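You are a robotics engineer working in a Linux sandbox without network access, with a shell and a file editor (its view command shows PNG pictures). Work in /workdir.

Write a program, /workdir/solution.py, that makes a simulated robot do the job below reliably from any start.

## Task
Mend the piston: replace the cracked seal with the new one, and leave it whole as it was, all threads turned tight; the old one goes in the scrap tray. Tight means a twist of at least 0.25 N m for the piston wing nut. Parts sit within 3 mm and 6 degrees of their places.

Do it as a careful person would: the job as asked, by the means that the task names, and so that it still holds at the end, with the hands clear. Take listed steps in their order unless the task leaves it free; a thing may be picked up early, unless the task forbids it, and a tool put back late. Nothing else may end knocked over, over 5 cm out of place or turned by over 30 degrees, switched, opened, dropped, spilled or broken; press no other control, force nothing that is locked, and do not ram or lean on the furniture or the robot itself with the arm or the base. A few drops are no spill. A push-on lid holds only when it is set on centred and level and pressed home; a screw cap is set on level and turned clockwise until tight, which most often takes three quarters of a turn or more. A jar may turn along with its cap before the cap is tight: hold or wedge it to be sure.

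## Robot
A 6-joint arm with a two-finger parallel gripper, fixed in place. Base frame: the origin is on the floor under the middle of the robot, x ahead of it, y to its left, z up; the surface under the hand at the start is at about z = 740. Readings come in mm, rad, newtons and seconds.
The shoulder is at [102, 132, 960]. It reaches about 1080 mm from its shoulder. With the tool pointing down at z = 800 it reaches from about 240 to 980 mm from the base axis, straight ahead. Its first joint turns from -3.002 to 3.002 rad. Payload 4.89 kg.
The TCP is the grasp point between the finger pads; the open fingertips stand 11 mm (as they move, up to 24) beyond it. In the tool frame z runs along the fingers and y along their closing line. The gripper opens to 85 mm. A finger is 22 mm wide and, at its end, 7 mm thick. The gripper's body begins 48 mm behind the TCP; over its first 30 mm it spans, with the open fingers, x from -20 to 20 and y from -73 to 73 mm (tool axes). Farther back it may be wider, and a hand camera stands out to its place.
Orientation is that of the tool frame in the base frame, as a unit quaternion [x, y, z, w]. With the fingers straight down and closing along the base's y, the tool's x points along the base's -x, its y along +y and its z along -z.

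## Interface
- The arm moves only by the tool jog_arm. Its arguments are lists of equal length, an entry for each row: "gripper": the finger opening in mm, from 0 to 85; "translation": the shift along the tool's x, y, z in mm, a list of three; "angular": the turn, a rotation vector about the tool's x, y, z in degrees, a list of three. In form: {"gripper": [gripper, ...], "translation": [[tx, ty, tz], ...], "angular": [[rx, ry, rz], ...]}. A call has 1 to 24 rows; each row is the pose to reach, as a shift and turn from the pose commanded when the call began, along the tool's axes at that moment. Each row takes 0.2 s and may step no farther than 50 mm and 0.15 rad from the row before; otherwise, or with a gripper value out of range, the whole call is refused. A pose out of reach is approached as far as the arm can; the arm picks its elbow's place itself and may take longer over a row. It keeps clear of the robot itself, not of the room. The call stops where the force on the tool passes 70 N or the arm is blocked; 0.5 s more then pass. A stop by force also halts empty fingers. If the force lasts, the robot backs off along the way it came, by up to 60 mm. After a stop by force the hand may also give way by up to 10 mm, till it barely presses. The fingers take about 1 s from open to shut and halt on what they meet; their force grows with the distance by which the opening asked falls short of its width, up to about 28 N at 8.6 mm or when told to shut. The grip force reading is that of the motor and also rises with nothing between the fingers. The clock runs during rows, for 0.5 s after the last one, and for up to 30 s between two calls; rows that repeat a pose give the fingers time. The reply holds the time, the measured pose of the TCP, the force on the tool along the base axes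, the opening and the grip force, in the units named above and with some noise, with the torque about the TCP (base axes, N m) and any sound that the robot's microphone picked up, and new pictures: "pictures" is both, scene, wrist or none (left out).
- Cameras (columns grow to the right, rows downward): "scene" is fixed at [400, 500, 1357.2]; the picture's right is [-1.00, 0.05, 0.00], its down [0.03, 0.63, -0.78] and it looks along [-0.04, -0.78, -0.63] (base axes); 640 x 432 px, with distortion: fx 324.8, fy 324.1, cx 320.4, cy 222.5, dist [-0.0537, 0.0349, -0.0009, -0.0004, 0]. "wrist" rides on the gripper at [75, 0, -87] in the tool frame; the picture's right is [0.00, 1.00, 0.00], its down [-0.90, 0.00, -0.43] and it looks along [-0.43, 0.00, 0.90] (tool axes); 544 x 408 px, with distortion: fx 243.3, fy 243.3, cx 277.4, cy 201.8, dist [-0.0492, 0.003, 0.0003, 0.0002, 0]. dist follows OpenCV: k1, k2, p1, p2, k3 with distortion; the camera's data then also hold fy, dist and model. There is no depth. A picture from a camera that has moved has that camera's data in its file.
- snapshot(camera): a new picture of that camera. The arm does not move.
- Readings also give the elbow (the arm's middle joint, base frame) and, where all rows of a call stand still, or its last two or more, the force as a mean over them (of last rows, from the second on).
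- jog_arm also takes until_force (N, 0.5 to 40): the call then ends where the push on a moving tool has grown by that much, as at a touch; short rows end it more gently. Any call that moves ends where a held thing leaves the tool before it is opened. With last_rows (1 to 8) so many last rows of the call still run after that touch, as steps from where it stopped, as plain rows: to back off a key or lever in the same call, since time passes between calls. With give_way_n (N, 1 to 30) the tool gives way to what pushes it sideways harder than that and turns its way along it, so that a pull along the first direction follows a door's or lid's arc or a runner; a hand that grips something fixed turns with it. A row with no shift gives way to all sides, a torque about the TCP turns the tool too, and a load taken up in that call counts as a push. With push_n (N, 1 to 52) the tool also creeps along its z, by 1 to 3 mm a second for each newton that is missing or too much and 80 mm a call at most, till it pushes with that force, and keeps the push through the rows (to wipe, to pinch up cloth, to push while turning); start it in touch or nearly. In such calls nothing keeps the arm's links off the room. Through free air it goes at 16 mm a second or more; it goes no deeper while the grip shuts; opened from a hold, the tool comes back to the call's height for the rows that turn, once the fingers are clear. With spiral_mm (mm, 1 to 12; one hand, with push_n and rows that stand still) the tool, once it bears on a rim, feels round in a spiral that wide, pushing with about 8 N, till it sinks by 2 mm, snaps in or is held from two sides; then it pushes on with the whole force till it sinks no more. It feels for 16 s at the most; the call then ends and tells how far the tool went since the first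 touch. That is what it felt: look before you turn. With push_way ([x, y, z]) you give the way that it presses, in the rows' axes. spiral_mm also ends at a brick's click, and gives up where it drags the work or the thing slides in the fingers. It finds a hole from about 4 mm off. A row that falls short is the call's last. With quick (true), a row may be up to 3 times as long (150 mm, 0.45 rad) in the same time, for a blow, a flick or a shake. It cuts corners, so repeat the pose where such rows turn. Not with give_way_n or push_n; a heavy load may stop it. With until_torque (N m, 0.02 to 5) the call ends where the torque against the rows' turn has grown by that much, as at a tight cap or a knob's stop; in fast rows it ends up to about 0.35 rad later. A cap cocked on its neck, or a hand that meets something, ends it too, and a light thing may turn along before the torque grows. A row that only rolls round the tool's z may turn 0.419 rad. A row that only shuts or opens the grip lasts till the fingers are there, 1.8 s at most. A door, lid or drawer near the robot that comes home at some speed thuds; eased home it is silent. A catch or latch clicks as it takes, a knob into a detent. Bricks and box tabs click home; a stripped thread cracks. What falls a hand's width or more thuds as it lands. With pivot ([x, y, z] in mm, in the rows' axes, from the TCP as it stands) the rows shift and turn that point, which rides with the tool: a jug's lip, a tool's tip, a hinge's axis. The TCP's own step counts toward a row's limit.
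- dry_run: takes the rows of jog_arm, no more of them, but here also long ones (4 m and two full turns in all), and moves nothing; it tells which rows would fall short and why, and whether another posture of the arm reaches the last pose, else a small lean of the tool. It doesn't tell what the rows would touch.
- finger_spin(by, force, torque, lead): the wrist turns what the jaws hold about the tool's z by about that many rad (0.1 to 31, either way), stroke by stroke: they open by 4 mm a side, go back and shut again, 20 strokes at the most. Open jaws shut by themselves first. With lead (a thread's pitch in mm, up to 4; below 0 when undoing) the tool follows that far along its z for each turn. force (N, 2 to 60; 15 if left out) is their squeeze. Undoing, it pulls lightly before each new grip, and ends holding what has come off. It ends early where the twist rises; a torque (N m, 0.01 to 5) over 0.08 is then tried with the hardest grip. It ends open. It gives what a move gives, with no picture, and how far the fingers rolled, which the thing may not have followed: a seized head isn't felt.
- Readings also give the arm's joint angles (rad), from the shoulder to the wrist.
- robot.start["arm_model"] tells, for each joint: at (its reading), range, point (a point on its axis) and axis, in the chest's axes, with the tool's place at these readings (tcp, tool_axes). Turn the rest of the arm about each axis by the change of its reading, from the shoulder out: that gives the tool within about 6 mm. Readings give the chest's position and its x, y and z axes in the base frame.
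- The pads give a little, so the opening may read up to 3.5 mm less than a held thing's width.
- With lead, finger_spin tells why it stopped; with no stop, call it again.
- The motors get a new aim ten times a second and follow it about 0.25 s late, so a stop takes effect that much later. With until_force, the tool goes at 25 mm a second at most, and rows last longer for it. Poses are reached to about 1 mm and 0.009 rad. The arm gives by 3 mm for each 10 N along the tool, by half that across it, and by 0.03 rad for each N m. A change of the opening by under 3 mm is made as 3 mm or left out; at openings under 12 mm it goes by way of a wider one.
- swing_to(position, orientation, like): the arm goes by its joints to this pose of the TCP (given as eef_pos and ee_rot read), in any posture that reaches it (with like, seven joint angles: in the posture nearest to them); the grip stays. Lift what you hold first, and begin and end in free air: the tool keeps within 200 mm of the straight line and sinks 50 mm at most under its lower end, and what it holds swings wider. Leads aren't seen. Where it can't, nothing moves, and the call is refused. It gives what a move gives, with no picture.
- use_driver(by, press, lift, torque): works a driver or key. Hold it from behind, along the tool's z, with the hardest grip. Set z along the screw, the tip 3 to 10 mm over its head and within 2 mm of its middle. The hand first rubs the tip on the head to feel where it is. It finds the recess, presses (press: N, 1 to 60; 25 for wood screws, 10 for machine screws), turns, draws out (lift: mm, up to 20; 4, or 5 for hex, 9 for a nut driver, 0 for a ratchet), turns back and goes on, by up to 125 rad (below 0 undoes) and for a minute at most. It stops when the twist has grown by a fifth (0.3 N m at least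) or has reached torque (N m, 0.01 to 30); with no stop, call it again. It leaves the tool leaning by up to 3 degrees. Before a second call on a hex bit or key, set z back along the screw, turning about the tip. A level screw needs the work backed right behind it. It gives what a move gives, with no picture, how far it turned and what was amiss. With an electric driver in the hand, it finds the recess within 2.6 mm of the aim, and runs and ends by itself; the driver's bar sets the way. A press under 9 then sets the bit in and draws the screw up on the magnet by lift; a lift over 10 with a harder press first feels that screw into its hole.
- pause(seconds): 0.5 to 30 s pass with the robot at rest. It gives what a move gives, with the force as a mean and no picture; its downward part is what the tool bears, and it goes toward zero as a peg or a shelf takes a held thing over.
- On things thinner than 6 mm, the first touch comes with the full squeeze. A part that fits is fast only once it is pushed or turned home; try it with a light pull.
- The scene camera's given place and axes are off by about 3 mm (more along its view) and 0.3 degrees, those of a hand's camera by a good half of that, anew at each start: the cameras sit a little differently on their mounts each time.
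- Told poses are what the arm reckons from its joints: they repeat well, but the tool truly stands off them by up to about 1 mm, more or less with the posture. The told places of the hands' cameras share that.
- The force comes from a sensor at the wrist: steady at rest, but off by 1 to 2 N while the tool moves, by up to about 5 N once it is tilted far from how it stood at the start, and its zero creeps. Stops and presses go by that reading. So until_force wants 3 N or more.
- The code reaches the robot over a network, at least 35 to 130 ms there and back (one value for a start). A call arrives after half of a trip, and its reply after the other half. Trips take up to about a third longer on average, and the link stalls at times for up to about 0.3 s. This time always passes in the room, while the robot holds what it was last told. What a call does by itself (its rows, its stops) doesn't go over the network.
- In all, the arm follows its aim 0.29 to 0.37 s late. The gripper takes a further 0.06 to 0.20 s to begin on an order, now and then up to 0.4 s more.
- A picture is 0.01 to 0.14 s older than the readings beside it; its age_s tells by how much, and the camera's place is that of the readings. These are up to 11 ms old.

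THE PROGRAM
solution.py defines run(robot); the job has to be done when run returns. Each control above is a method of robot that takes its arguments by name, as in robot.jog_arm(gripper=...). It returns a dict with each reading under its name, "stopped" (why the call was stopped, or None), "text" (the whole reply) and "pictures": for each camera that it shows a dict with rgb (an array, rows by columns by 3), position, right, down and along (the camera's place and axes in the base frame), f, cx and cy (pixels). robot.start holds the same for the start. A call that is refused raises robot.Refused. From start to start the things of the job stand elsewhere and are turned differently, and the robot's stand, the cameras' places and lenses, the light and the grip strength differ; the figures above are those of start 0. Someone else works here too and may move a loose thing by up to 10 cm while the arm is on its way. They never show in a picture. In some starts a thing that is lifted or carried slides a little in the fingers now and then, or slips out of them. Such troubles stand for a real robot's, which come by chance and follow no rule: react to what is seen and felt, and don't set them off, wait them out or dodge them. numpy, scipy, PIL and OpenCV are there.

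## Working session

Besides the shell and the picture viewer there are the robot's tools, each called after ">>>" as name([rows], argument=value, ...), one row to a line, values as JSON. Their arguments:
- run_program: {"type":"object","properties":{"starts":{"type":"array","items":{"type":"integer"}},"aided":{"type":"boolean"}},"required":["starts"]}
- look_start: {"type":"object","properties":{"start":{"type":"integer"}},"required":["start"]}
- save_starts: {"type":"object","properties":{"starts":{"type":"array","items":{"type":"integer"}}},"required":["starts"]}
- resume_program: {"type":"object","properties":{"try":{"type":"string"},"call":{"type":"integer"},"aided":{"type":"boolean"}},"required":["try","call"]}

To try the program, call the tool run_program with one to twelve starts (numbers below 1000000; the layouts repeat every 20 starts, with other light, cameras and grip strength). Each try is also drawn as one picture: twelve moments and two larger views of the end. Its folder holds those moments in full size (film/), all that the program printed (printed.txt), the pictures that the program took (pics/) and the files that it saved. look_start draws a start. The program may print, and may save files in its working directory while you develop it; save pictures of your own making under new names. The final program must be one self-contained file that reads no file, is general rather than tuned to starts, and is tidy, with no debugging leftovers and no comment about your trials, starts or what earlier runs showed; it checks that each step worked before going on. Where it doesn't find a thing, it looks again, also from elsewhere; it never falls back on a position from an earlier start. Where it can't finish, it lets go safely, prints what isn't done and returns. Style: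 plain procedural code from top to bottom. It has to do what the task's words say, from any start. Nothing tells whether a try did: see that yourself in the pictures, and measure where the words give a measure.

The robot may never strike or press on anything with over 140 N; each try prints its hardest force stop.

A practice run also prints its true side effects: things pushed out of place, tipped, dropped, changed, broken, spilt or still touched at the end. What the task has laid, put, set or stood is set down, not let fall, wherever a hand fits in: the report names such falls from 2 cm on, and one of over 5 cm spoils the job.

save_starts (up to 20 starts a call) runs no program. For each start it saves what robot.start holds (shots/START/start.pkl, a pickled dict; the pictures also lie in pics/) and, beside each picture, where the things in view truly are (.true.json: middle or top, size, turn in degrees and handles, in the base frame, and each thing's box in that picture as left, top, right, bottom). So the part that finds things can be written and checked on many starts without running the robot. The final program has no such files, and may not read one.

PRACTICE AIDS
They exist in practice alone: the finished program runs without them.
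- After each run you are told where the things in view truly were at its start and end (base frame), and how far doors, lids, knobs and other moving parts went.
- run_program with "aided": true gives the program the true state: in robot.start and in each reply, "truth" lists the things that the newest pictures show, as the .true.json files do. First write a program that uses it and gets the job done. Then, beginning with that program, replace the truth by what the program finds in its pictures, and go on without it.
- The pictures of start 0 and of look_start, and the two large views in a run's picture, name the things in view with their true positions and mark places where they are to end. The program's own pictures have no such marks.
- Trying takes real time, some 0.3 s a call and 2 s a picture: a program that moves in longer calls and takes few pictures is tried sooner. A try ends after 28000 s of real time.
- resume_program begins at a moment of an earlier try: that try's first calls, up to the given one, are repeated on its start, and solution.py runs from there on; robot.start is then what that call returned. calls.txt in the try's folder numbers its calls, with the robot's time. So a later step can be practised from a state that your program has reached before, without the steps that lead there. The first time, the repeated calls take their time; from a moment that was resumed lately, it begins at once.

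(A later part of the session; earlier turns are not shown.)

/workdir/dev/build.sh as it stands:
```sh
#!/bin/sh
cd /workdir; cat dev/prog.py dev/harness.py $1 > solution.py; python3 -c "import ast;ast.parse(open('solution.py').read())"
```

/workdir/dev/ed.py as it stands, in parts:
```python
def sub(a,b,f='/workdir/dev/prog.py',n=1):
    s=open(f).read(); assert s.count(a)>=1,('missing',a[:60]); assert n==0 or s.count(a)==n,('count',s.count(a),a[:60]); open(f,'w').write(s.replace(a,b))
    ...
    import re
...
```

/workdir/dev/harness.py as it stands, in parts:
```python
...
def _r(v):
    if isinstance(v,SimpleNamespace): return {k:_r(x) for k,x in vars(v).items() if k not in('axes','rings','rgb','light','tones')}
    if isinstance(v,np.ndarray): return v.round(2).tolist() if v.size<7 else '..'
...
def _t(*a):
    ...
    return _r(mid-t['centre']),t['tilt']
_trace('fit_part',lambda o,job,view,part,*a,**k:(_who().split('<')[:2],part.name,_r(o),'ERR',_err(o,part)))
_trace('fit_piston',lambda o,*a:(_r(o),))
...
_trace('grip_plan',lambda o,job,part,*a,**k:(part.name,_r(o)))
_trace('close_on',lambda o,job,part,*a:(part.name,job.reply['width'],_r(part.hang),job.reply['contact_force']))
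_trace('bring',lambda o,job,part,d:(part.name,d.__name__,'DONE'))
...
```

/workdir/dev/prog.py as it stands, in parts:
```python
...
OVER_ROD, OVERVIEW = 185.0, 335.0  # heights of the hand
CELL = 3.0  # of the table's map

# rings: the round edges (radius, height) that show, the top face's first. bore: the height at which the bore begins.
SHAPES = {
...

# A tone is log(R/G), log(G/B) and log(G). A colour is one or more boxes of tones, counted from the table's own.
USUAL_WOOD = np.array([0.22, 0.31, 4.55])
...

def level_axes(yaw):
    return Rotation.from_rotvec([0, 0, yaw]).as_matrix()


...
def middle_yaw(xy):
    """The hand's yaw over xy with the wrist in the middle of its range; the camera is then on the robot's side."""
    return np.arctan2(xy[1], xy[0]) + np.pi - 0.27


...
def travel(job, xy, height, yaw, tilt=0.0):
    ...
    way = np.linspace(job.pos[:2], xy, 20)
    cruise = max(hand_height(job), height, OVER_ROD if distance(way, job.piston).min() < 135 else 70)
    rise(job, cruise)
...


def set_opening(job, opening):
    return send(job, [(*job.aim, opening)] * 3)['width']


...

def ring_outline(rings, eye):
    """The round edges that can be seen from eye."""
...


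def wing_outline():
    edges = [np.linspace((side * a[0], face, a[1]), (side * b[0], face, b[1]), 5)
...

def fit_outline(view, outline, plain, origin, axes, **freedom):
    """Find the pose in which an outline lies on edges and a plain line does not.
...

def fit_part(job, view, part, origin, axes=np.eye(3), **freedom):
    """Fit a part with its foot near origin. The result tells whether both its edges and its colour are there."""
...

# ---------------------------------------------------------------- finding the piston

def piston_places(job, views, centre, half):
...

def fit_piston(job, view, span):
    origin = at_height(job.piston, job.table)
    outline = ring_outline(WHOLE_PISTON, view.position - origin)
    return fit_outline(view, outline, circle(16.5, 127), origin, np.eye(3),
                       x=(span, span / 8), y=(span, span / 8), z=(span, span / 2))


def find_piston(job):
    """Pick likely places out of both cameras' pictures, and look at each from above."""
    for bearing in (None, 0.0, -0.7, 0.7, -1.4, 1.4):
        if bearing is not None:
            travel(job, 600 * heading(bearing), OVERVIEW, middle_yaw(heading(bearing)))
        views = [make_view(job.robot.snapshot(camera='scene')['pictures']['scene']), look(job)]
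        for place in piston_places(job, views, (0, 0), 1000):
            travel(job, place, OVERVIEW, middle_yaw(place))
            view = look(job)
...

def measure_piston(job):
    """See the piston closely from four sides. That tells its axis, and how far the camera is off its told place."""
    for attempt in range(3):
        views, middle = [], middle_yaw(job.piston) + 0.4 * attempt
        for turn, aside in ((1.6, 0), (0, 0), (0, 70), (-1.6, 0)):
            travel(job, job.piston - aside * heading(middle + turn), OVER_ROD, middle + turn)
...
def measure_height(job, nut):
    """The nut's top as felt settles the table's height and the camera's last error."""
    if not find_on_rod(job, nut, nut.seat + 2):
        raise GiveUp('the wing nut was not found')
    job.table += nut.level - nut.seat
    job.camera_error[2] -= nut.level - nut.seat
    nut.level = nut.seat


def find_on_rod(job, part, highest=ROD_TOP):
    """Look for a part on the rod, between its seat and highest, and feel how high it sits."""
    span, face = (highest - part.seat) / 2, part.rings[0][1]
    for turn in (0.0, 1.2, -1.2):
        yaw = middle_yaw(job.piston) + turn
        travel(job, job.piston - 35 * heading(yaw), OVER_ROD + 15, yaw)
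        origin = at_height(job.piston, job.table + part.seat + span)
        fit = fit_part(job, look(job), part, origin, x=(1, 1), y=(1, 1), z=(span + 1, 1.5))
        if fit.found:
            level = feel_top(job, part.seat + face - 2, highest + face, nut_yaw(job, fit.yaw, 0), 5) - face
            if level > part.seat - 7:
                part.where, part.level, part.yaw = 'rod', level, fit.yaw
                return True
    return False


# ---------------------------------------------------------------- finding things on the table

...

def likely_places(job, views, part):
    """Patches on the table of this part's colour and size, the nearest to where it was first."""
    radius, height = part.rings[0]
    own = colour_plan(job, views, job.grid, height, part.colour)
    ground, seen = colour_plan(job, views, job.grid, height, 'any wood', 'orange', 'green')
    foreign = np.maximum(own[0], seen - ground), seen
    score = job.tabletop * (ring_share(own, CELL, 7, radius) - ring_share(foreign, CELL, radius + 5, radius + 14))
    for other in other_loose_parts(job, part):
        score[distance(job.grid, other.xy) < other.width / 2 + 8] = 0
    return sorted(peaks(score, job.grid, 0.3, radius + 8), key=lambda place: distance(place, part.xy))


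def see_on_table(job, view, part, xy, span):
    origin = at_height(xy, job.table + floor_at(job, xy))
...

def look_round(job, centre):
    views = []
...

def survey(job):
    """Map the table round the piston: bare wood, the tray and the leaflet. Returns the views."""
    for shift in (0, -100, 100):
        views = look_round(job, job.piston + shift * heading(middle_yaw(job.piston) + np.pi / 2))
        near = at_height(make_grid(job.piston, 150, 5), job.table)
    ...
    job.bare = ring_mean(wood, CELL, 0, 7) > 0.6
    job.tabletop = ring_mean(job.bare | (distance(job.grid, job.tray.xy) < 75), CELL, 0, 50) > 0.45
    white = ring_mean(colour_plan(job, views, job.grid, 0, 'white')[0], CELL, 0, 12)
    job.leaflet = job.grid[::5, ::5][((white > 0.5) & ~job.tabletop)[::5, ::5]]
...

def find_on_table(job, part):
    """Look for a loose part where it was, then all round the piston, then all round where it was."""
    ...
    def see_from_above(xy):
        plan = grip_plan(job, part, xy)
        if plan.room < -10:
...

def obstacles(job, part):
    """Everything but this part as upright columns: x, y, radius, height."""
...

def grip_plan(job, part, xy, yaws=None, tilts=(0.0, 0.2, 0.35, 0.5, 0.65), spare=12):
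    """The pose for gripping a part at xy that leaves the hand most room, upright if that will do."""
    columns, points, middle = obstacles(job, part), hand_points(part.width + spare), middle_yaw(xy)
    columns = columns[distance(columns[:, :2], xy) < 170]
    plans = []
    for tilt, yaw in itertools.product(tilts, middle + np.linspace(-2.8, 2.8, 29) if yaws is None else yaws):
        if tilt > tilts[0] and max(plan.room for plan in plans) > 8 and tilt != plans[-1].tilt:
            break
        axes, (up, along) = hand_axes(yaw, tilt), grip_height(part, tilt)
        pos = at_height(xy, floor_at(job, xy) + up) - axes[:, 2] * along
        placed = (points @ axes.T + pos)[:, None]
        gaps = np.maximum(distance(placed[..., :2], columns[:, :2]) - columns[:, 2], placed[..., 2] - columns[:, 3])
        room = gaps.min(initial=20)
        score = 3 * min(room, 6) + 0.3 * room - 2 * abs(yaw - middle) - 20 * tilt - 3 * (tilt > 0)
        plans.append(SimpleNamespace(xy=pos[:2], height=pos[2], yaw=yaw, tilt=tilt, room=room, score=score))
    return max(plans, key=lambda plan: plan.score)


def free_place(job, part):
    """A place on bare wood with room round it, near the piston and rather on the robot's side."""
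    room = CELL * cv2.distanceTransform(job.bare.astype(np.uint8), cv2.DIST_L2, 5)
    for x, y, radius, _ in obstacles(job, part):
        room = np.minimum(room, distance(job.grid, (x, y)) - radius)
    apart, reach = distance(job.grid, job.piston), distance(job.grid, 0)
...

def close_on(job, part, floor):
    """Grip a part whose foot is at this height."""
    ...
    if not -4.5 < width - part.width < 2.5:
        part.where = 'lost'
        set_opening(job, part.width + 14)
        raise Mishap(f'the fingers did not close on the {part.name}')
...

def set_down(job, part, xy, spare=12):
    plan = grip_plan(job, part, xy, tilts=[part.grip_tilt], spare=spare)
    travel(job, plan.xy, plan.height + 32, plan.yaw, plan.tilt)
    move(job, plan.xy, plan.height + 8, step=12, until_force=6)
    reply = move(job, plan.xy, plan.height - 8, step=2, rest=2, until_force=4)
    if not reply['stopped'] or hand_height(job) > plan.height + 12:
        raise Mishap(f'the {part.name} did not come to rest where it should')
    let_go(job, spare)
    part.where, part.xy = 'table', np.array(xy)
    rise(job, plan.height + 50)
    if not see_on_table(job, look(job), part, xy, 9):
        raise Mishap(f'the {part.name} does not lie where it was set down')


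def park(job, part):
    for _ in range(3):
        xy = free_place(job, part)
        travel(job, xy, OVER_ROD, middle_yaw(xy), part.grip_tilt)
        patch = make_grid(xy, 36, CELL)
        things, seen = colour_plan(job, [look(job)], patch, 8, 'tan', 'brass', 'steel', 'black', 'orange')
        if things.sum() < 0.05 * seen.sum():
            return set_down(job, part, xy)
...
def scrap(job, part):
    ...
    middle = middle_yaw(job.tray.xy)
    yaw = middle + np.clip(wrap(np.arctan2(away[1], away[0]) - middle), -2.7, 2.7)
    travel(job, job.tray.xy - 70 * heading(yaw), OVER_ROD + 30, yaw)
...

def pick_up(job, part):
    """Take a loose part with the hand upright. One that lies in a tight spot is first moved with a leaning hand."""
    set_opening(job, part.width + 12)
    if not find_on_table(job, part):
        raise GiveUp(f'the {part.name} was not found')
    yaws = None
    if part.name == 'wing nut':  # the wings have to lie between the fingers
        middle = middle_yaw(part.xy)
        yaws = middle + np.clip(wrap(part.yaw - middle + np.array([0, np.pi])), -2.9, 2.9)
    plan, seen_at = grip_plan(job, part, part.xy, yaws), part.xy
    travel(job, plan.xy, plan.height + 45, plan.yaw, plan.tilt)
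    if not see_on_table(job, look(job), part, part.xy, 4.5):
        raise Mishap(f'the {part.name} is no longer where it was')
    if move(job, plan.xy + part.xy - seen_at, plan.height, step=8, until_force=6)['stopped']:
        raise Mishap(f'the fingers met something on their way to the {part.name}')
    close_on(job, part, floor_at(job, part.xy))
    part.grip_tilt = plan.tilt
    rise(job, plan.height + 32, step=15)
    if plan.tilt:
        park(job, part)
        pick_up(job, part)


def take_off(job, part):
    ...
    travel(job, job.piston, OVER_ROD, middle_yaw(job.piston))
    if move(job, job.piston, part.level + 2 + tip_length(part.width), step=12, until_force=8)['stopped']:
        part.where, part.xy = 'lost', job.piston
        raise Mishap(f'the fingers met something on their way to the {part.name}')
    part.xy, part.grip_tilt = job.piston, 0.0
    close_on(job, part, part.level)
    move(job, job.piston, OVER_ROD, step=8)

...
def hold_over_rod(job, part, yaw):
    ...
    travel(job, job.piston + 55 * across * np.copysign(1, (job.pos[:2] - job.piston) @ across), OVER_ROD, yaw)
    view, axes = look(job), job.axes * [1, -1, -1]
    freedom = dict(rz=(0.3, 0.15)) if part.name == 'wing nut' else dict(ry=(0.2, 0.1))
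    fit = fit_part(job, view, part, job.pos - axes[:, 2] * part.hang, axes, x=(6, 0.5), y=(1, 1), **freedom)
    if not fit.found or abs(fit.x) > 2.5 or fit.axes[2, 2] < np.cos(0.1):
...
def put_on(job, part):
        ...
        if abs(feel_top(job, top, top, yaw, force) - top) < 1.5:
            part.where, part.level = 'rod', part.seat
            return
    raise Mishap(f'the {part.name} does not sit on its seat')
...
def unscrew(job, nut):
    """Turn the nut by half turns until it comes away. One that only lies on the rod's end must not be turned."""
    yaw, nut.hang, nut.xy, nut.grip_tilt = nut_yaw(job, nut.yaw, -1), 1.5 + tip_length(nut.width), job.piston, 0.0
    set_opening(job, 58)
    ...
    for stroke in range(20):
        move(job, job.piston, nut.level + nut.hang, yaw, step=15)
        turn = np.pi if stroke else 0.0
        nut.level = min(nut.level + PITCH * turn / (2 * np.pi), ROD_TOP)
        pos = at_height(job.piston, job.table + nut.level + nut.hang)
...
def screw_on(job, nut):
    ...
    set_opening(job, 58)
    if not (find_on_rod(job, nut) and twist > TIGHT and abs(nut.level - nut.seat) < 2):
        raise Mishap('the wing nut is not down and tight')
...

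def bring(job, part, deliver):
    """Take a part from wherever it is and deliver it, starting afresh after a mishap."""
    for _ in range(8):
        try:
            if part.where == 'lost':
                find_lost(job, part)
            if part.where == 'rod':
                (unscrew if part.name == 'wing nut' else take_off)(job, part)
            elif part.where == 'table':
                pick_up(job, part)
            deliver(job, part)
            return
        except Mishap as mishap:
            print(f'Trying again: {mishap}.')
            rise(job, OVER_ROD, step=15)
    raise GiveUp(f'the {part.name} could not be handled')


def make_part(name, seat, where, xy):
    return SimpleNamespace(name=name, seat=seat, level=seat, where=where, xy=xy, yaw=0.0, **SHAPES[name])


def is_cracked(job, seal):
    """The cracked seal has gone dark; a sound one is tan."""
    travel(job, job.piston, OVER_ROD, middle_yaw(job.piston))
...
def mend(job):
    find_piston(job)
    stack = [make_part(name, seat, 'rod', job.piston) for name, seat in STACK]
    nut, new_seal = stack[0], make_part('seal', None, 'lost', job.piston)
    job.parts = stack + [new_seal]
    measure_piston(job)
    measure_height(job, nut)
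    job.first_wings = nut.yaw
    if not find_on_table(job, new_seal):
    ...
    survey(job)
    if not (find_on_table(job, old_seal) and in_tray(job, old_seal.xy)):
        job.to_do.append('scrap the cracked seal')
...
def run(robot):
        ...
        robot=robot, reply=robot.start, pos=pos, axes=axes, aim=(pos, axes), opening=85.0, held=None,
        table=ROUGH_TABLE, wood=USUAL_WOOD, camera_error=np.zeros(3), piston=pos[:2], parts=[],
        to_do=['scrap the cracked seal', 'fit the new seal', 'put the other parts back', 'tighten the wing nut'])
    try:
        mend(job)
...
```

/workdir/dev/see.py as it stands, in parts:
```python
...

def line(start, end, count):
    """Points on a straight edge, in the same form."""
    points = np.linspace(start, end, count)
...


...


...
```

View /tmp/a.png

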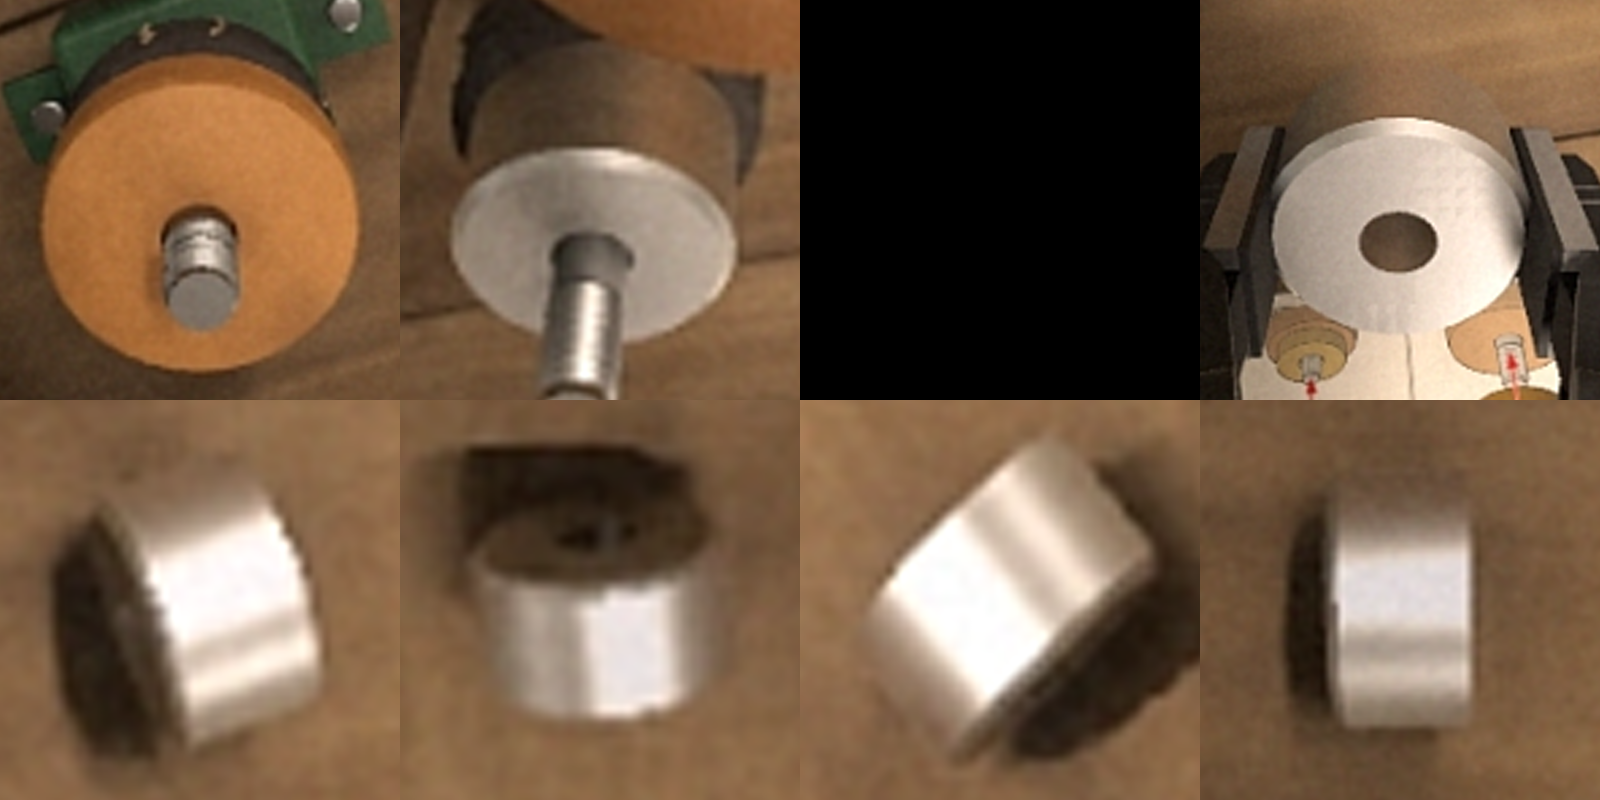

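```bash
cd /workdir; cp dev/prog.py dev/prog_v1.py; cat > /tmp/e.py <<'E'
import sys; sys.path.insert(0,'dev')
from ed import *
s=open('dev/prog.py').read()
a=s.index("# rings: the round edges"); b=s.index("# A tone is")
s=s[:a]+'''# rings: the round edges (radius, height), the top face's first. body: hollow cylinders (inner, outer, bottom, top).
# bore: the height at which the bore begins. face: the height at which fingertips bear beside the rod.
SHAPES = {
    'wing nut': dict(width=24, height=23, bore=0, face=11, colour='brass', body=[(6, 12, 0, 12)],
                     rings=[(12, 12), (11.8, 0), (6.1, 11.5), (6.1, 1)]),
    'follower': dict(width=42, height=10, bore=0, face=10, colour='brass', body=[(6, 21, 0, 10)],
                     rings=[(21, 10), (20.8, 0), (6.2, 9.5), (6.2, 1)]),
    'spacer': dict(width=46, height=24, bore=0, face=24, colour='steel', body=[(6, 23, 0, 23)],
                   rings=[(21.3, 24), (23, 22), (23, 0), (6.2, 24), (6.2, 0)]),
    'seal': dict(width=56, height=14, bore=10, face=14, colour='tan', body=[(6, 27, 10, 14), (24, 27.5, 0, 11)],
                 rings=[(26.7, 14), (28, 0), (24, 0), (6.2, 14), (6.2, 10)])}
STACK = [('wing nut', 127), ('follower', 117), ('seal', 103), ('spacer', 89), ('seal', 75)]  # with the height of the foot
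HEAD_RINGS = [(21, 127), (21, 117), (5.4, 138.5), (12.1, 139), (26.8, 116.6), (28, 103)]
HEAD_BODY = [(6, 12, 127, 139), (0, 21, 116, 127), (0, 27, 103, 117)]
WING_PROFILE = [(10, 12), (16, 23), (22, 23), (24, 16), (19, 7), (12, 4)]

'''+s[b:]
open('dev/prog.py','w').write(s)
fn('ring_outline','''
def line(start, end, count):
    return np.array(start) + np.subtract(end, start) * (np.arange(count)[:, None] + [[[0.5]], [[0.6]]]) / max(count, 1)


def unhidden(lines, body, eye):
    """Join lines to an outline, leaving out what the body hides from eye."""
    outline = np.concatenate(lines, 1)
    sight = outline[0] + (eye - outline[0]) / distance(outline[0], eye)[:, None] * np.arange(1, 60, 1.5)[:, None, None]
    radius, height = distance(sight[..., :2], 0), sight[..., 2]
    inside = [(inner + 0.5 < radius) & (radius < outer - 0.5) & (bottom + 0.5 < height) & (height < top - 0.5)
              for inner, outer, bottom, top in body]
    return outline[:, ~np.any(inside, (0, 1))]
''')
fn('wing_outline','''
def wing_edges(eye):
    edges = []
    for side, face in itertools.product((1, -1), (2, -2)):
        corners = np.array([(side * radius, face, height) for radius, height in WING_PROFILE])
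        for start, end in zip(corners, corners[1:]):
            if (eye - start)[1] * face > 0 or (eye - start) @ np.cross(end - start, [0, side, 0]) > 0:
                edges.append(line(start, end, 3))
    return edges


def part_outlines(part, eye, up):
    """A part's edges as seen from eye, and plain lines on those of its faces that look up. All in its own axes."""
    (inner, outer, bottom, top), foot = part.body[0], part.body[-1][2]
    edges = [circle(*ring) for ring in part.rings]
    aside = distance(eye[:2], 0)
    if aside > outer:
        for turn in np.arctan2(eye[1], eye[0]) + np.arccos(outer / aside) * np.array([1, -1]):
            flank = outer * heading(turn)
            edges.append(line([*flank, foot], [*flank, top], int((top - foot) / 2.5 * aside / distance(eye, 0))))
    wall = circle(outer, (top + foot) / 2)
    plain = [wall[:, wall[0, :, :2] @ up[:2] > 0.6 * outer]]
    if abs(up[2]) > 0.5:
        plain.append(circle((inner + outer) / 2, top if up[2] > 0 else bottom))
    plain = np.concatenate(plain, 1)
    if part.name == 'wing nut':
        edges, plain = edges + wing_edges(eye), plain[:, abs(plain[0, :, 1]) > 3.5]
    return unhidden(edges, part.body, eye), plain
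''')
fn('fit_outline','''
def fit_outline(sights, origin, frame, refine, freedom):
    """Find the shift and turn with which outlines lie on edges and plain lines do not.

    A sight is a view, an outline and a plain line. Each freedom (x, y, z along the frame's axes; rx, ry, rz about
    them) gives the span and the step of its search. So many of the best trials are then refined.
    """
    index = [['x', 'y', 'z', 'rx', 'ry', 'rz'].index(name) for name in freedom]
    spans, steps = np.array(list(freedom.values()), float).T

    def poses(trials):
        full = np.zeros((len(trials), 6))
        full[:, index] = trials
        return origin + full[:, :3] @ frame.T, frame @ Rotation.from_rotvec(full[:, 3:]).as_matrix()

    def quality(trials, gap):
        (places, turns), total = poses(trials), 0
        for view, outline, plain in sights:
            both = np.concatenate([outline, plain], 1)[:, None] @ turns.transpose(0, 2, 1) + places[:, None]
            strength = edge_strength(view, both, gap)
            total = total + strength[:, :outline.shape[1]].mean(1) - strength[:, outline.shape[1]:].mean(1)
        return total / len(sights)

    trials = np.array(list(itertools.product(*map(np.arange, -spans, spans + steps / 2, steps))))
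    rough = np.concatenate([quality(batch, 1.6 if refine else 2.4)
                            for batch in np.array_split(trials, len(trials) // 1000 + 1)])
    best, score = trials[rough.argmax()], -np.inf if refine else rough.max()
    for first in trials[np.argsort(-rough)[:refine]]:
        result = minimize(lambda trial: -quality([trial], 1.0)[0], first, method='Nelder-Mead',
                          bounds=list(zip(-spans - steps, spans + steps)),
                          options=dict(initial_simplex=[first, *(first + np.diag(steps / 2))], xatol=0.02, fatol=0.001))
        if -result.fun > score:
            best, score = result.x, -result.fun
    places, turns = poses([best])
    return SimpleNamespace(place=places[0], turn=turns[0], quality=score, **dict(zip(freedom, best)))
''')
fn('fit_part','''
def fit_part(job, views, part, origin, axes=np.eye(3), frame=np.eye(3), refine=3, **freedom):
    """Fit a part with its foot near origin and about these axes in the frame. Tells how well its colour shows, too."""
    own = frame @ axes
    sights = [(view, *[lines @ axes.T for lines in part_outlines(part, (view.position - origin) @ own, own[2])])
              for view in views]
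    fit = fit_outline(sights, origin, frame, refine, freedom)
    fit.axes = fit.turn @ axes
    fit.colour = np.mean([colour_at(job, view, plain @ fit.turn.T + fit.place, part.colour).mean()
                          for view, _, plain in sights])
    fit.found = fit.quality > 0.15 and fit.colour > 0.35
    return fit
''')
fn('fit_piston','''
def fit_piston(job, view, span):
    origin = at_height(job.piston, job.table)
    outline = unhidden([circle(*ring) for ring in HEAD_RINGS], HEAD_BODY, view.position - origin)
    return fit_outline([(view, outline, circle(16.5, 127))], origin, np.eye(3), 3,
                       dict(x=(span, span / 8), y=(span, span / 8), z=(span, span / 2)))
''')
sub('''def see_on_table(''','''def resting_axes(part):
    """Ways in which a loose part may lie: flat either way up, on its side, or leaning on something."""
    spins = np.arange(0, np.pi, np.pi / 8) if part.name == 'wing nut' else [0]
    return [Rotation.from_euler('ZYZ', [bearing, tilt, spin]).as_matrix() for tilt in np.linspace(0, np.pi, 9)
            for bearing in np.linspace(0, 2 * np.pi, int(20 * np.sin(tilt)) + 1, endpoint=False) for spin in spins]


def corners(part):
    """The outermost points of a part, in its own axes."""
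    wings = [[(side * radius, 0, height) for radius, height in WING_PROFILE] for side in (1, -1)]
    return np.vstack([circle(*ring)[0] for ring in part.rings] + (wings if part.name == 'wing nut' else []))


def fit_any_pose(job, views, part, xy):
    """The pose of a loose part whose middle is near xy."""
    fits, points = [], corners(part)
    for axes in resting_axes(part):
        origin = at_height(xy - axes[:2, 2] * part.height / 2, job.table + floor_at(job, xy) - (points @ axes[2]).min())
        fits.append(fit_part(job, views, part, origin, axes, refine=0, x=(7.5, 2.5), y=(7.5, 2.5)))
    fits = sorted(fits, key=lambda fit: -fit.quality)[:6]
    freedom = dict(x=(0, 3), y=(0, 3), z=(0, 4), rx=(0, 0.25), ry=(0, 0.25), rz=(0, 0.25))
    for keep in (2, 1):
        fits = [fit_part(job, views, part, fit.place, fit.axes, refine=1, **freedom) for fit in fits]
        fits = sorted(fits, key=lambda fit: -fit.quality)[:keep]
    return fits[0]


def see_on_table(''')
E
python3 /tmp/e.py; cat >> dev/ov.py <<'E'
def job_of(e,L):
    tr=[t for x in L for t in x['truth'] if t['name']=='scrap tray'][0]
    return SimpleNamespace(table=740.0,wood=L[-1]['wood'],piston=L[-1]['piston'],parts=[],
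        tray=SimpleNamespace(xy=np.array(tr['centre'][:2]),axes=level_axes(np.radians(tr['yaw']))[:2,:2],half=np.array([55,50.])))
def drawn(view,rgb,part,fit,size=300):
    o=part_outlines(part,(view.position-fit.place)@fit.axes,fit.axes[2])[0][0]@fit.axes.T+fit.place
    c=fit.place+fit.axes[:,2]*part.height/2; h=int(9500/distance(view.position,c))
    return cv2.resize(crop(view,rgb,c,o,half=h,s=max(2,round(size/2/h))),(size,size),interpolation=cv2.INTER_AREA)
E
cat > /tmp/o.py <<'E'
import sys,time; sys.path.insert(0,'/workdir/dev')
from ov import *
ims=[]
for run,name,idx in (('019_start7','spacer',[20,21,23]),('019_start4','wing nut',[26,42,45])):
    L=load(run); V=[view_of(run,i,L) for i in idx]; job=job_of(0,L); part=make_part(name,0,'lost',0)
    t=[t for t in V[-1][2]['truth'] if name in t['name']][0]; t0=time.time()
    fit=fit_any_pose(job,[v[0] for v in V],part,np.array(t['centre'][:2])+[3,-2])
    print(round(time.time()-t0,1),fit.quality,fit.colour,fit.place+fit.axes[:,2]*part.height/2-t['centre'],np.degrees(np.arccos(fit.axes[2,2])))
    ims.append(np.hstack([drawn(v[0],v[1],part,fit,450) for v in V]))
cv2.imwrite('/tmp/a.png',np.vstack(ims))
E
python3 /tmp/o.py
```

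```text
1.0 0.35105645656585693 0.8963554155564419 [-0.23464692  0.32361454 -0.69692979] 89.91210340813126
5.7 0.3491035997867584 0.9987096724410852 [-0.0589948   0.01477448  2.14810007] 95.74205605360844
```

View /tmp/a.png

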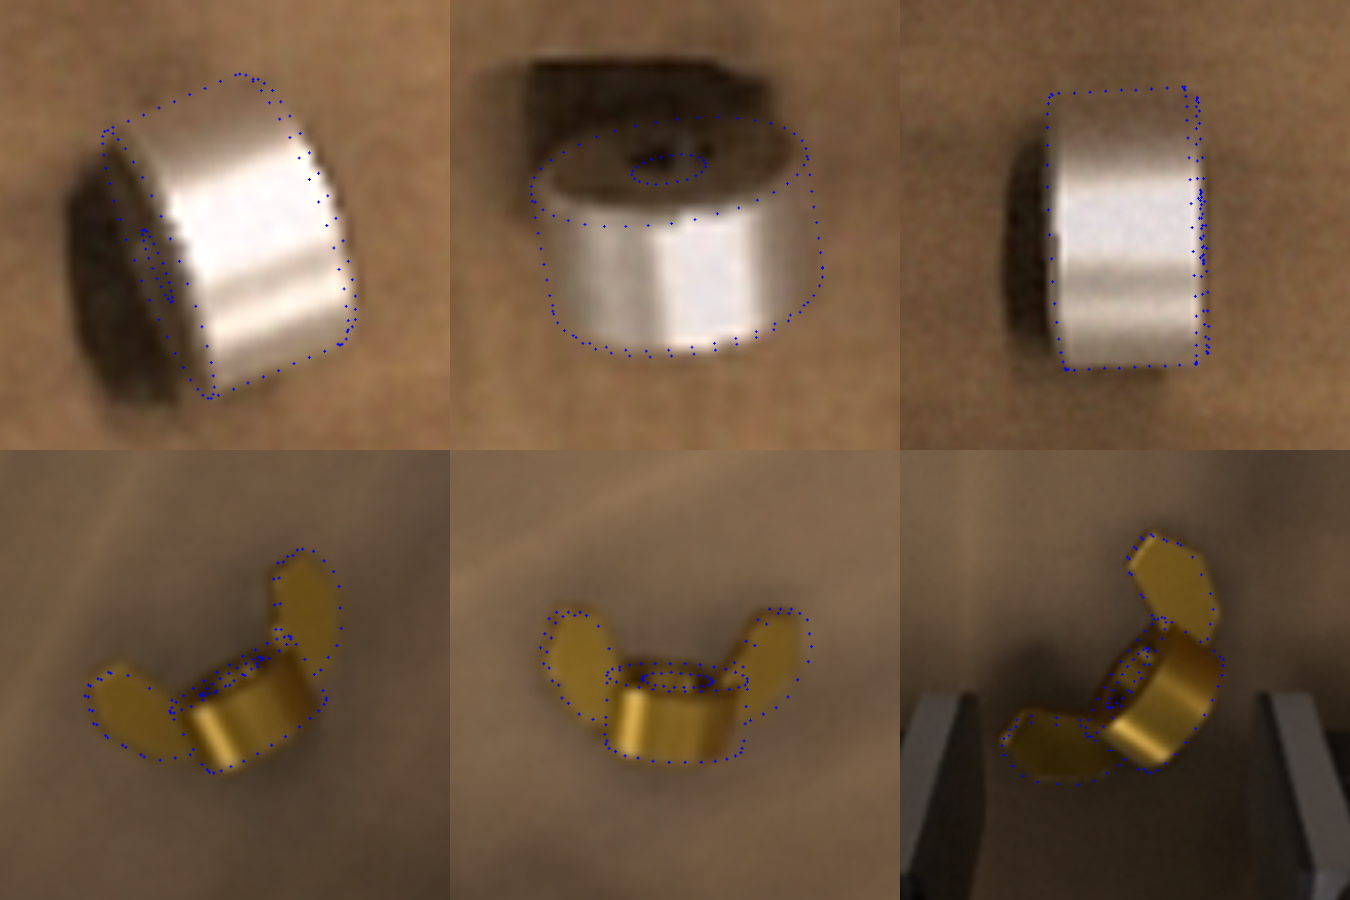

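```bash
cd /workdir; python3 - <<'E'
import pickle,numpy as np
S=set()
for i in range(40):
    d=pickle.load(open(f'shots/{i}/start.pkl','rb')); S.add((tuple(np.round(d['chest position'],-0).tolist()),tuple(d['arm_model']['point'][0])))
print(S); print([k for k in d])
E
cat > /tmp/e.py <<'E'
import sys; sys.path.insert(0,'dev')
from ed import *
sub('''def level_axes(''','''def bearing(vector):
    return np.arctan2(vector[1], vector[0])


def level_axes(''')
sub("return np.arctan2(xy[1], xy[0]) + np.pi - 0.27","return bearing(xy) + np.pi - 0.27")
sub("for turn in np.arctan2(eye[1], eye[0]) + np.arccos","for turn in bearing(eye) + np.arccos")
sub("    for bearing in (None, 0.0, -0.7, 0.7, -1.4, 1.4):\n        if bearing is not None:\n            travel(job, 600 * heading(bearing), OVERVIEW, middle_yaw(heading(bearing)))",
    "    for turn in (None, 0.0, -0.7, 0.7, -1.4, 1.4):\n        if turn is not None:\n            travel(job, 600 * heading(turn), OVERVIEW, middle_yaw(heading(turn)))")
sub("wrap(np.arctan2(away[1], away[0]) - middle)","wrap(bearing(away) - middle)")
sub("CELL = 3.0  # of the table's map\n","CELL = 3.0  # of the table's map\nREACH = 805.0  # from the shoulder to the wrist's first joint\n")
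sub("max(hand_height(job), height, OVER_ROD if distance(way, job.piston).min() < 135 else 70)","max(height, OVER_ROD if distance(way, job.piston).min() < 135 else 90)")
sub('''def set_opening(''','''def within_reach(job, xy, height):
    """The place nearest to xy that the upright hand gets to at this height."""
    farthest = 100 + np.sqrt(REACH ** 2 - (job.table + height + 242 - job.shoulder[2]) ** 2)
    away = xy - job.shoulder[:2]
    return job.shoulder[:2] + away * np.clip(distance(away, 0), 330, farthest) / distance(away, 0)


def set_opening(''')
sub("piston=pos[:2], parts=[],\n","piston=pos[:2], parts=[],\n        shoulder=np.add(robot.start['chest position'], robot.start['arm_model']['point'][0]),\n")
sub("            travel(job, place, OVERVIEW, middle_yaw(place))","            travel(job, within_reach(job, place, OVERVIEW), OVERVIEW, middle_yaw(place))")
sub("nut_yaw(job, nut.yaw, -1)","nut_yaw(job, bearing(nut.axes[:, 0]), -1)")
sub("job.first_wings = nut.yaw","job.first_wings = bearing(nut.axes[:, 0])")
fn('find_on_rod','''
def find_on_rod(job, part, highest=ROD_TOP):
    """Look for a part on the rod, between its seat and highest, and feel how high it sits."""
    span = (highest - part.seat) / 2
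    for turn in (0.0, 1.2, -1.2):
        yaw = middle_yaw(job.piston) + turn
        travel(job, job.piston - 35 * heading(yaw), OVER_ROD + 15, yaw)
        origin = at_height(job.piston, job.table + part.seat + span)
        fit = fit_part(job, [look(job)], part, origin, x=(1, 1), y=(1, 1), z=(span + 1, 1.5), **any_spin(part))
        if fit.found:
            yaw = nut_yaw(job, bearing(fit.axes[:, 0]), 0)
            level = feel_top(job, part.seat + part.face - 2, highest + part.face, yaw, 5) - part.face
            if level > part.seat - 7:
                note_pose(part, 'rod', at_height(job.piston, level), fit.axes)
                return True
    return False
''')
sub('''    job.table += nut.level - nut.seat
    job.camera_error[2] -= nut.level - nut.seat
    nut.level = nut.seat
''','''    job.table += nut.foot[2] - nut.seat
    job.camera_error[2] -= nut.foot[2] - nut.seat
    nut.foot[2] = nut.seat
''')
sub('''# ---------------------------------------------------------------- finding the piston
''','''def any_spin(part):
    return dict(rz=(np.pi / 2, 0.1)) if part.name == 'wing nut' else {}


def note_pose(part, where, foot, axes=np.eye(3)):
    """Note where a part is, and the place and width of the grip. A tumbled nut is taken by the tips of its wings."""
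    part.where, part.foot, part.axes = where, np.array(foot, float), axes
    part.by_wings = part.name == 'wing nut' and axes[2, 2] < 0.6
    part.width = 46 if part.by_wings else SHAPES[part.name]['width']
    part.xy = part.foot[:2] + axes[:2, 2] * (16 if part.by_wings else part.body[0][3] / 2)


# ---------------------------------------------------------------- finding the piston
''')
fn('likely_places','''
def likely_places(job, views, part):
    """Patches on the table of this part's colour and size, the nearest to where it was first."""
    radius = max(SHAPES[part.name]['width'] / 2, 20)
    own = colour_plan(job, views, job.grid, 15, part.colour)
    score = job.tabletop * (ring_share(own, CELL, 0, radius) - 2 * ring_share(own, CELL, radius + 8, radius + 17))
    for other in other_loose_parts(job, part):
        if other.colour == part.colour:
            score[distance(job.grid, other.xy) < other.width / 2 + 8] = 0
    return sorted(peaks(score, job.grid, 0.1, radius + 12), key=lambda place: distance(place, part.xy))
''')
fn('resting_axes','''
def resting_axes(part):
    """Ways in which a loose part may lie: flat either way up, on its side, or leaning on something."""
    spins = np.arange(0, np.pi, np.pi / 8) if part.name == 'wing nut' else [0]
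    leans = np.arange(5 if part.name == 'follower' else 9) * np.pi / 8  # the follower is the same either way up
    return [Rotation.from_euler('ZYZ', [way, lean, spin]).as_matrix() for lean in leans for spin in spins
            for way in np.linspace(0, 2 * np.pi, int(20 * np.sin(lean)) + 1, endpoint=False)]
''')
fn('see_on_table','''
def see_on_table(job, part, span):
    """Look whether a part lies as noted, and note its place more exactly."""
    spin = any_spin(part) if part.axes[2, 2] > 0.99 else {}
    fit = fit_part(job, [look(job)], part, part.foot + [0, 0, job.table], part.axes, x=(span, 1.5), y=(span, 1.5), **spin)
    note_pose(part, 'table' if fit.found else 'lost', fit.place - [0, 0, job.table], fit.axes)
    return fit.found
''')
fn('look_round','''
def look_round(job, centre, height, turns):
    """Views of a place with the wrist at these turns from the middle of its range."""
    views, xy = [], within_reach(job, centre, height)
    for turn in turns:
        travel(job, xy, height, middle_yaw(xy) + np.clip(wrap(turn), -2.9, 2.9))
        views.append(look(job))
    return views
''')
sub("look_round(job, job.piston + shift * heading(middle_yaw(job.piston) + np.pi / 2))","look_round(job, job.piston + shift * heading(middle_yaw(job.piston) + np.pi / 2), OVERVIEW, (0, 1.9, -1.9))")
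sub('''    job.tabletop = ring_mean(job.bare | (distance(job.grid, job.tray.xy) < 75), CELL, 0, 50) > 0.45
''','''    known = job.bare | (distance(job.grid, job.tray.xy) < 70) | (distance(job.grid, job.piston) < 70)
    job.tabletop = ring_mean(ring_mean(known, CELL, 0, 45) > 0.01, CELL, 0, 48) > 0.99
''')
fn('find_on_table','''
def locate(job, part, xy):
    """Look at a place from three sides, and note the part's pose if it lies there."""
    away = bearing(xy - job.piston) - middle_yaw(xy) if distance(xy, job.piston) < 130 else 0.0
    views = look_round(job, xy, OVER_ROD, away + np.array([-1.4, 0, 1.4]))
    for place in likely_places(job, views, part):
        if distance(place, xy) < 60:
            fit = fit_any_pose(job, views, part, place)
            if fit.found and fit.quality > 0.22:
                foot, floor = fit.place - [0, 0, job.table], floor_at(job, place)
                if fit.axes[2, 2] > 0.98 and foot[2] < floor + 4:
                    foot[2], fit.axes = floor, level_axes(bearing(fit.axes[:, 0]))
                note_pose(part, 'table', foot, fit.axes)
                return True
    return False


def find_on_table(job, part):
    """Look for a loose part all round the piston, then where it was, then from further to each side."""
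    if any(locate(job, part, place) for place in likely_places(job, survey(job), part) + [part.xy]):
        return True
    for way in np.arange(4) * np.pi / 2:
        views = look_round(job, job.piston + 170 * heading(way), OVERVIEW, [0])
        if any(locate(job, part, place) for place in likely_places(job, views, part)):
            return True
    return False
''')
sub('''def obstacles(''','''def wrist_joints(job, pos, axes):
    """Points along the wrist, from the hand to the forearm's end."""
    last = pos - np.outer([150, 195, 242], axes[:, 2])
    across = np.append(heading(bearing(last[2] - job.shoulder) + np.pi / 2), 0)
    inward = np.cross(across, axes[:, 2])
    first = last[2] + 100 * inward / distance(inward, 0)
    return np.vstack([last, first, first - 127 * across])


def clearance(points, columns):
    points = points[:, None]
    return np.maximum(distance(points[..., :2], columns[:, :2]) - columns[:, 2], points[..., 2] - columns[:, 3]).min()


def obstacles(''')
fn('grip_plan','''
def grip_plan(job, part, xy, yaws=None, tilts=(0.0, 0.2, 0.35, 0.5, 0.65), spare=12):
    """The pose for gripping a part at xy that leaves the hand most room, with the first of the tilts that will do."""
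    columns, points, middle = obstacles(job, part), hand_points(part.width + spare), middle_yaw(xy)
    close = columns[distance(columns[:, :2], xy) < max(200, distance(job.piston, xy) + 1)]
    yaws = middle + (np.linspace(-2.8, 2.8, 29) if yaws is None else np.clip(wrap(np.subtract(yaws, middle)), -2.9, 2.9))
    plans = []
    for tilt in tilts:
        for yaw in yaws:
            axes, (up, along) = hand_axes(yaw, tilt), grip_height(part, tilt)
            pos = at_height(xy, floor_at(job, xy) + up) - axes[:, 2] * along
            wrist = wrist_joints(job, pos, axes)
            stretch = distance(wrist[3] + [0, 0, job.table], job.shoulder)
            room = min(clearance(points @ axes.T + pos, close), clearance(wrist, columns) - 55, wrist[:, 2].min() - 75,
                       REACH - stretch, stretch - 230, 20)
            score = 3 * min(room, 6) + 0.3 * room - 2 * abs(yaw - middle) - 25 * abs(tilt - tilts[0])
            if part.where == 'table':  # a tumbled part is righted by leaning the hand back
                score += 8 * heading(yaw) @ part.axes[:2, 2]
            plans.append(SimpleNamespace(xy=pos[:2], height=pos[2], yaw=yaw, tilt=tilt, room=room, score=score))
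        if max(plan.room for plan in plans) > 8:
            break
    return max(plans, key=lambda plan: plan.score)
''')
fn('close_on','''
def close_on(job, part):
    """Grip a part, and note how it hangs: how far down its foot is, and at which tilt of the hand it is level."""
    width = set_opening(job, part.width - 13)
    if not -4.5 < width - part.width < 2.5:
        part.where = 'lost'
        set_opening(job, part.width + 14)
        raise Mishap(f'the fingers did not close on the {part.name}')
    job.held, part.where, part.hang = part, 'hand', hand_height(job) - part.foot[2]
    yaw, tilt = hand_angles(job)
    lean = np.arctan2(heading(yaw) @ part.axes[:2, 2], part.axes[2, 2])
    part.level_tilt = tilt - (lean if lean > -2.4 else lean + 2 * np.pi)
    if abs(part.level_tilt) < 0.1 and not part.by_wings:
        part.level_tilt = 0.0
''')
fn('set_down','''
def set_down(job, part, xy, spare=12):
    """Lower a part until it bears, as level as the hand can hold it; from there it settles on its foot."""
    plan = grip_plan(job, part, xy, tilts=[np.clip(part.level_tilt, -1.05, 0.65)], spare=spare)
    doubt = 24 if plan.tilt else 8
    if plan.tilt:
        travel(job, plan.xy, OVER_ROD, plan.yaw)
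    travel(job, plan.xy, plan.height + doubt + 24, plan.yaw, plan.tilt)
    move(job, plan.xy, plan.height + doubt, step=12, until_force=6)
    reply = move(job, plan.xy, plan.height - 8, step=2, rest=2, until_force=4)
    if not reply['stopped'] or hand_height(job) > plan.height + doubt + 4:
        raise Mishap(f'the {part.name} did not come to rest where it should')
    let_go(job, spare)
    note_pose(part, 'lost', at_height(xy, floor_at(job, xy)))
    rise(job, plan.height + 50)
    if plan.tilt:
        rise(job, OVER_ROD)
        move(job, plan.xy, OVER_ROD, tilt=0.0)
    elif not see_on_table(job, part, 9):
        raise Mishap(f'the {part.name} does not lie where it was set down')
''')
sub("travel(job, xy, OVER_ROD, middle_yaw(xy), part.grip_tilt)","travel(job, xy, OVER_ROD, middle_yaw(xy))")
fn('pick_up','''
def pick_up(job, part):
    """Take a loose part: across the way it leans, and a nut with its wings between the fingers or by their tips."""
    yaws, options = None, {}
    if part.name == 'wing nut':
        yaws = bearing(part.axes[:, 0]) + np.pi * (np.array([0, 1]) + part.by_wings / 2)
    elif abs(part.axes[2, 2]) < 0.98:
        yaws = bearing(part.axes[:, 2]) + np.array([0, np.pi])
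    if part.axes[2, 2] < -0.5:  # upside down: the further the hand leans now, the further it can turn the part
        options = dict(tilts=[0.65, 0.5, 0.35, 0.2, 0.0])
    plan, seen_at = grip_plan(job, part, part.xy, yaws, **options), part.xy
    set_opening(job, part.width + 12)
    travel(job, plan.xy, plan.height + 45, plan.yaw, plan.tilt)
    if not see_on_table(job, part, 4.5):
        raise Mishap(f'the {part.name} is no longer where it was')
    move(job, plan.xy + part.xy - seen_at, plan.height, step=8, until_force=6)
    if hand_height(job) > plan.height + 6:
        part.where = 'lost'
        raise Mishap(f'the fingers met something on their way to the {part.name}')
    close_on(job, part)
    rise(job, plan.height + 32, step=15)
''')
sub("part.level + 2 + tip_length(part.width)","part.foot[2] + 2 + tip_length(part.width)")
sub('''        part.where, part.xy = 'lost', job.piston
        raise Mishap(f'the fingers met''','''        part.where = 'lost'
        raise Mishap(f'the fingers met''')
sub('''    part.xy, part.grip_tilt = job.piston, 0.0
    close_on(job, part, part.level)
''','''    close_on(job, part)
''')
sub('''    view, axes = look(job), job.axes * [1, -1, -1]
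''','''    views, frame = [look(job)], job.axes * [1, -1, -1]
''')
sub("fit_part(job, view, part, job.pos - axes[:, 2] * part.hang, axes, x=(6, 0.5), y=(1, 1), **freedom)","fit_part(job, views, part, job.pos - frame[:, 2] * part.hang, frame=frame, x=(6, 0.5), y=(1, 1), **freedom)")
sub("            part.where, part.level = 'rod', part.seat\n","            note_pose(part, 'rod', at_height(job.piston, part.seat))\n")
sub("yaw, nut.hang, nut.xy, nut.grip_tilt = nut_yaw(job, bearing(nut.axes[:, 0]), -1), 1.5 + tip_length(nut.width), job.piston, 0.0",
    "yaw, level = nut_yaw(job, bearing(nut.axes[:, 0]), -1), nut.foot[2]\n    nut.where, nut.hang, nut.level_tilt = 'lost', 1.5 + tip_length(nut.width), 0.0")
sub("abs(nut.level - nut.seat) < 2","abs(nut.foot[2] - nut.seat) < 2")
sub("nut.level = min(nut.level +","level = min(level +")
sub("nut.level + nut.hang","level + nut.hang",n=2)
fn('bring','''
def bring(job, part, deliver):
    """Take a part from wherever it is and deliver it, starting afresh after a mishap."""
    for _ in range(14):
        try:
            if part.where == 'lost':
                find_lost(job, part)
            if part.where == 'rod':
                (unscrew if part.name == 'wing nut' else take_off)(job, part)
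            elif part.where == 'table':
                pick_up(job, part)
            if not part.level_tilt:
                return deliver(job, part)
            park(job, part)  # it had tumbled or lay in a tight spot, so it is first set down properly
        except Mishap as mishap:
            print(f'Trying again: {mishap}.')
            rise(job, OVER_ROD, step=15)
    raise GiveUp(f'the {part.name} could not be handled')
''')
fn('make_part','''
def make_part(name, seat, where, xy):
    part = SimpleNamespace(name=name, seat=seat, **SHAPES[name])
    note_pose(part, where, at_height(xy, seat))
    return part
''')
sub('''    stack = [make_part(name, seat, 'rod', job.piston) for name, seat in STACK]
    nut, new_seal = stack[0], make_part('seal', None, 'lost', job.piston)
    job.parts = stack + [new_seal]
    measure_piston(job)
''','''    measure_piston(job)
    stack = [make_part(name, seat, 'rod', job.piston) for name, seat in STACK]
    nut, new_seal = stack[0], make_part('seal', 0, 'lost', job.piston)
    job.parts = stack + [new_seal]
''')
sub('''    survey(job)
    if not (find_on_table(job, old_seal)''','''    if not (find_on_table(job, old_seal)''')
H='dev/harness.py'
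sub("if k not in('axes','rings','rgb','light','tones')","if k not in('axes','rings','rgb','light','tones','turn')",H)
sub("_trace('fit_part',lambda o,job,view,part,*a,**k:(_who().split('<')[:2],part.name,_r(o),'ERR',_err(o,part)))",
"""_fp=fit_part
def fit_part(job,views,part,*a,**k):
    o=_fp(job,views,part,*a,**k)
    if k.get('refine',3)==3: _t('fit_part',_who().split('<')[:2],part.name,_r(o),'ERR',_err(o,part))
    return o
def _anyshow(o,job,views,part,xy):
    _LOG[-1].setdefault('fits',[]).append((part.name,part.colour,xy,o)); _pk.dump(_LOG,open('log.pkl','wb'))
    return part.name,_r(xy),'q',_r(o.quality),'col',_r(o.colour),_r(o.place),'lean',round(np.degrees(np.arccos(o.axes[2,2]))),'ERR',_err(o,part)
_trace('fit_any_pose',_anyshow)""",H)
sub("_r(part.hang),","_r(part.hang),_r(part.level_tilt),",H)
E
python3 /tmp/e.py; dev/build.sh; grep -n "\.level\b\|grip_tilt\|\.yaw\b" dev/prog.py
```

```text
{((0.0, -0.0, 960.0), (60.0, 0.0, 0.0))}
['stopped', 'text', 'time_s', 'eef_pos', 'ee_rot', 'contact_force', 'wrist_torque', 'width', 'grasp_force', 'joint angles', 'elbow', 'chest position', 'chest axes', 'pictures', 'arm_model']
752:        travel(job, plan.xy, OVER_ROD, plan.yaw)
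753:    travel(job, plan.xy, plan.height + doubt + 24, plan.yaw, plan.tilt)
803:    travel(job, plan.xy, plan.height + 45, plan.yaw, plan.tilt)
```

```bash
cd /workdir; cat > dev/drop.py <<'E'

def _mend(job):
    rng=np.random.default_rng(int(abs(job.pos[0]*100+job.pos[1]*7))+SEED)
    find_piston(job); measure_piston(job)
    stack=[make_part(name,seat,'rod',job.piston) for name,seat in STACK]
    nut,new_seal=stack[0],make_part('seal',0,'lost',job.piston)
    job.parts=stack+[new_seal]; measure_height(job,nut); find_on_table(job,new_seal)
    stack[4].colour='black'
    def fumble(job,part):
        kind=rng.choice(KINDS); way=rng.uniform(0,2*np.pi)
        if kind=='high':
            xy=job.piston+rng.uniform(10,90)*heading(way); travel(job,xy,OVER_ROD,middle_yaw(xy)+rng.uniform(-1,1),rng.uniform(-.3,.3))
        elif kind=='tray':
            xy=job.tray.xy+rng.uniform(20,70)*heading(way); xy=within_reach(job,xy,OVER_ROD); travel(job,xy,OVER_ROD,middle_yaw(xy)); move(job,xy,100)
        else:
            xy=free_place(job,part); plan=grip_plan(job,part,xy,tilts=[-1.05]); travel(job,plan.xy,OVER_ROD,plan.yaw)
            move(job,plan.xy,OVER_ROD,tilt=-1.6 if kind=='edge' else -2.0)
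            if kind=='edge': move(job,plan.xy,130)
        xy=job.pos[:2]; let_go(job,25); part.where,part.xy='lost',xy; _t('DROP',part.name,part.colour,kind,_r(xy))
        rise(job,OVER_ROD); move(job,job.aim[0][:2],OVER_ROD,tilt=0.0)
    order=stack+[stack[i] for i in rng.permutation(5)[:AGAIN]]; gone=[]
    for part in order:
        if any(part is g for g in gone): continue
        try:
            bring(job,part,fumble); bring(job,part,park)
            t=min([t for t in _S.truth if t['name'].endswith(_N[part.name])],key=lambda t:distance(np.array(t['centre'][:2]),part.xy))
            _t('RESULT',part.name,part.colour,t['name'],t['tilt'],round(distance(np.array(t['centre'][:2]),part.xy),1))
        except GiveUp as e:
            _t('RESULT GIVEUP',part.name,e); gone.append(part); part.where='gone'; withdraw(job)
def print(*a,**k):
    if 'file' in k: _print(*a,**k)
    else: _t('PRINT',*a)
E
cat > dev/dropcfg.py <<'E'

SEED=0; KINDS=['high','high','edge','flip','tray']; AGAIN=2
E
dev/build.sh "dev/dropcfg.py dev/drop.py"
```

```text
(no output)
```

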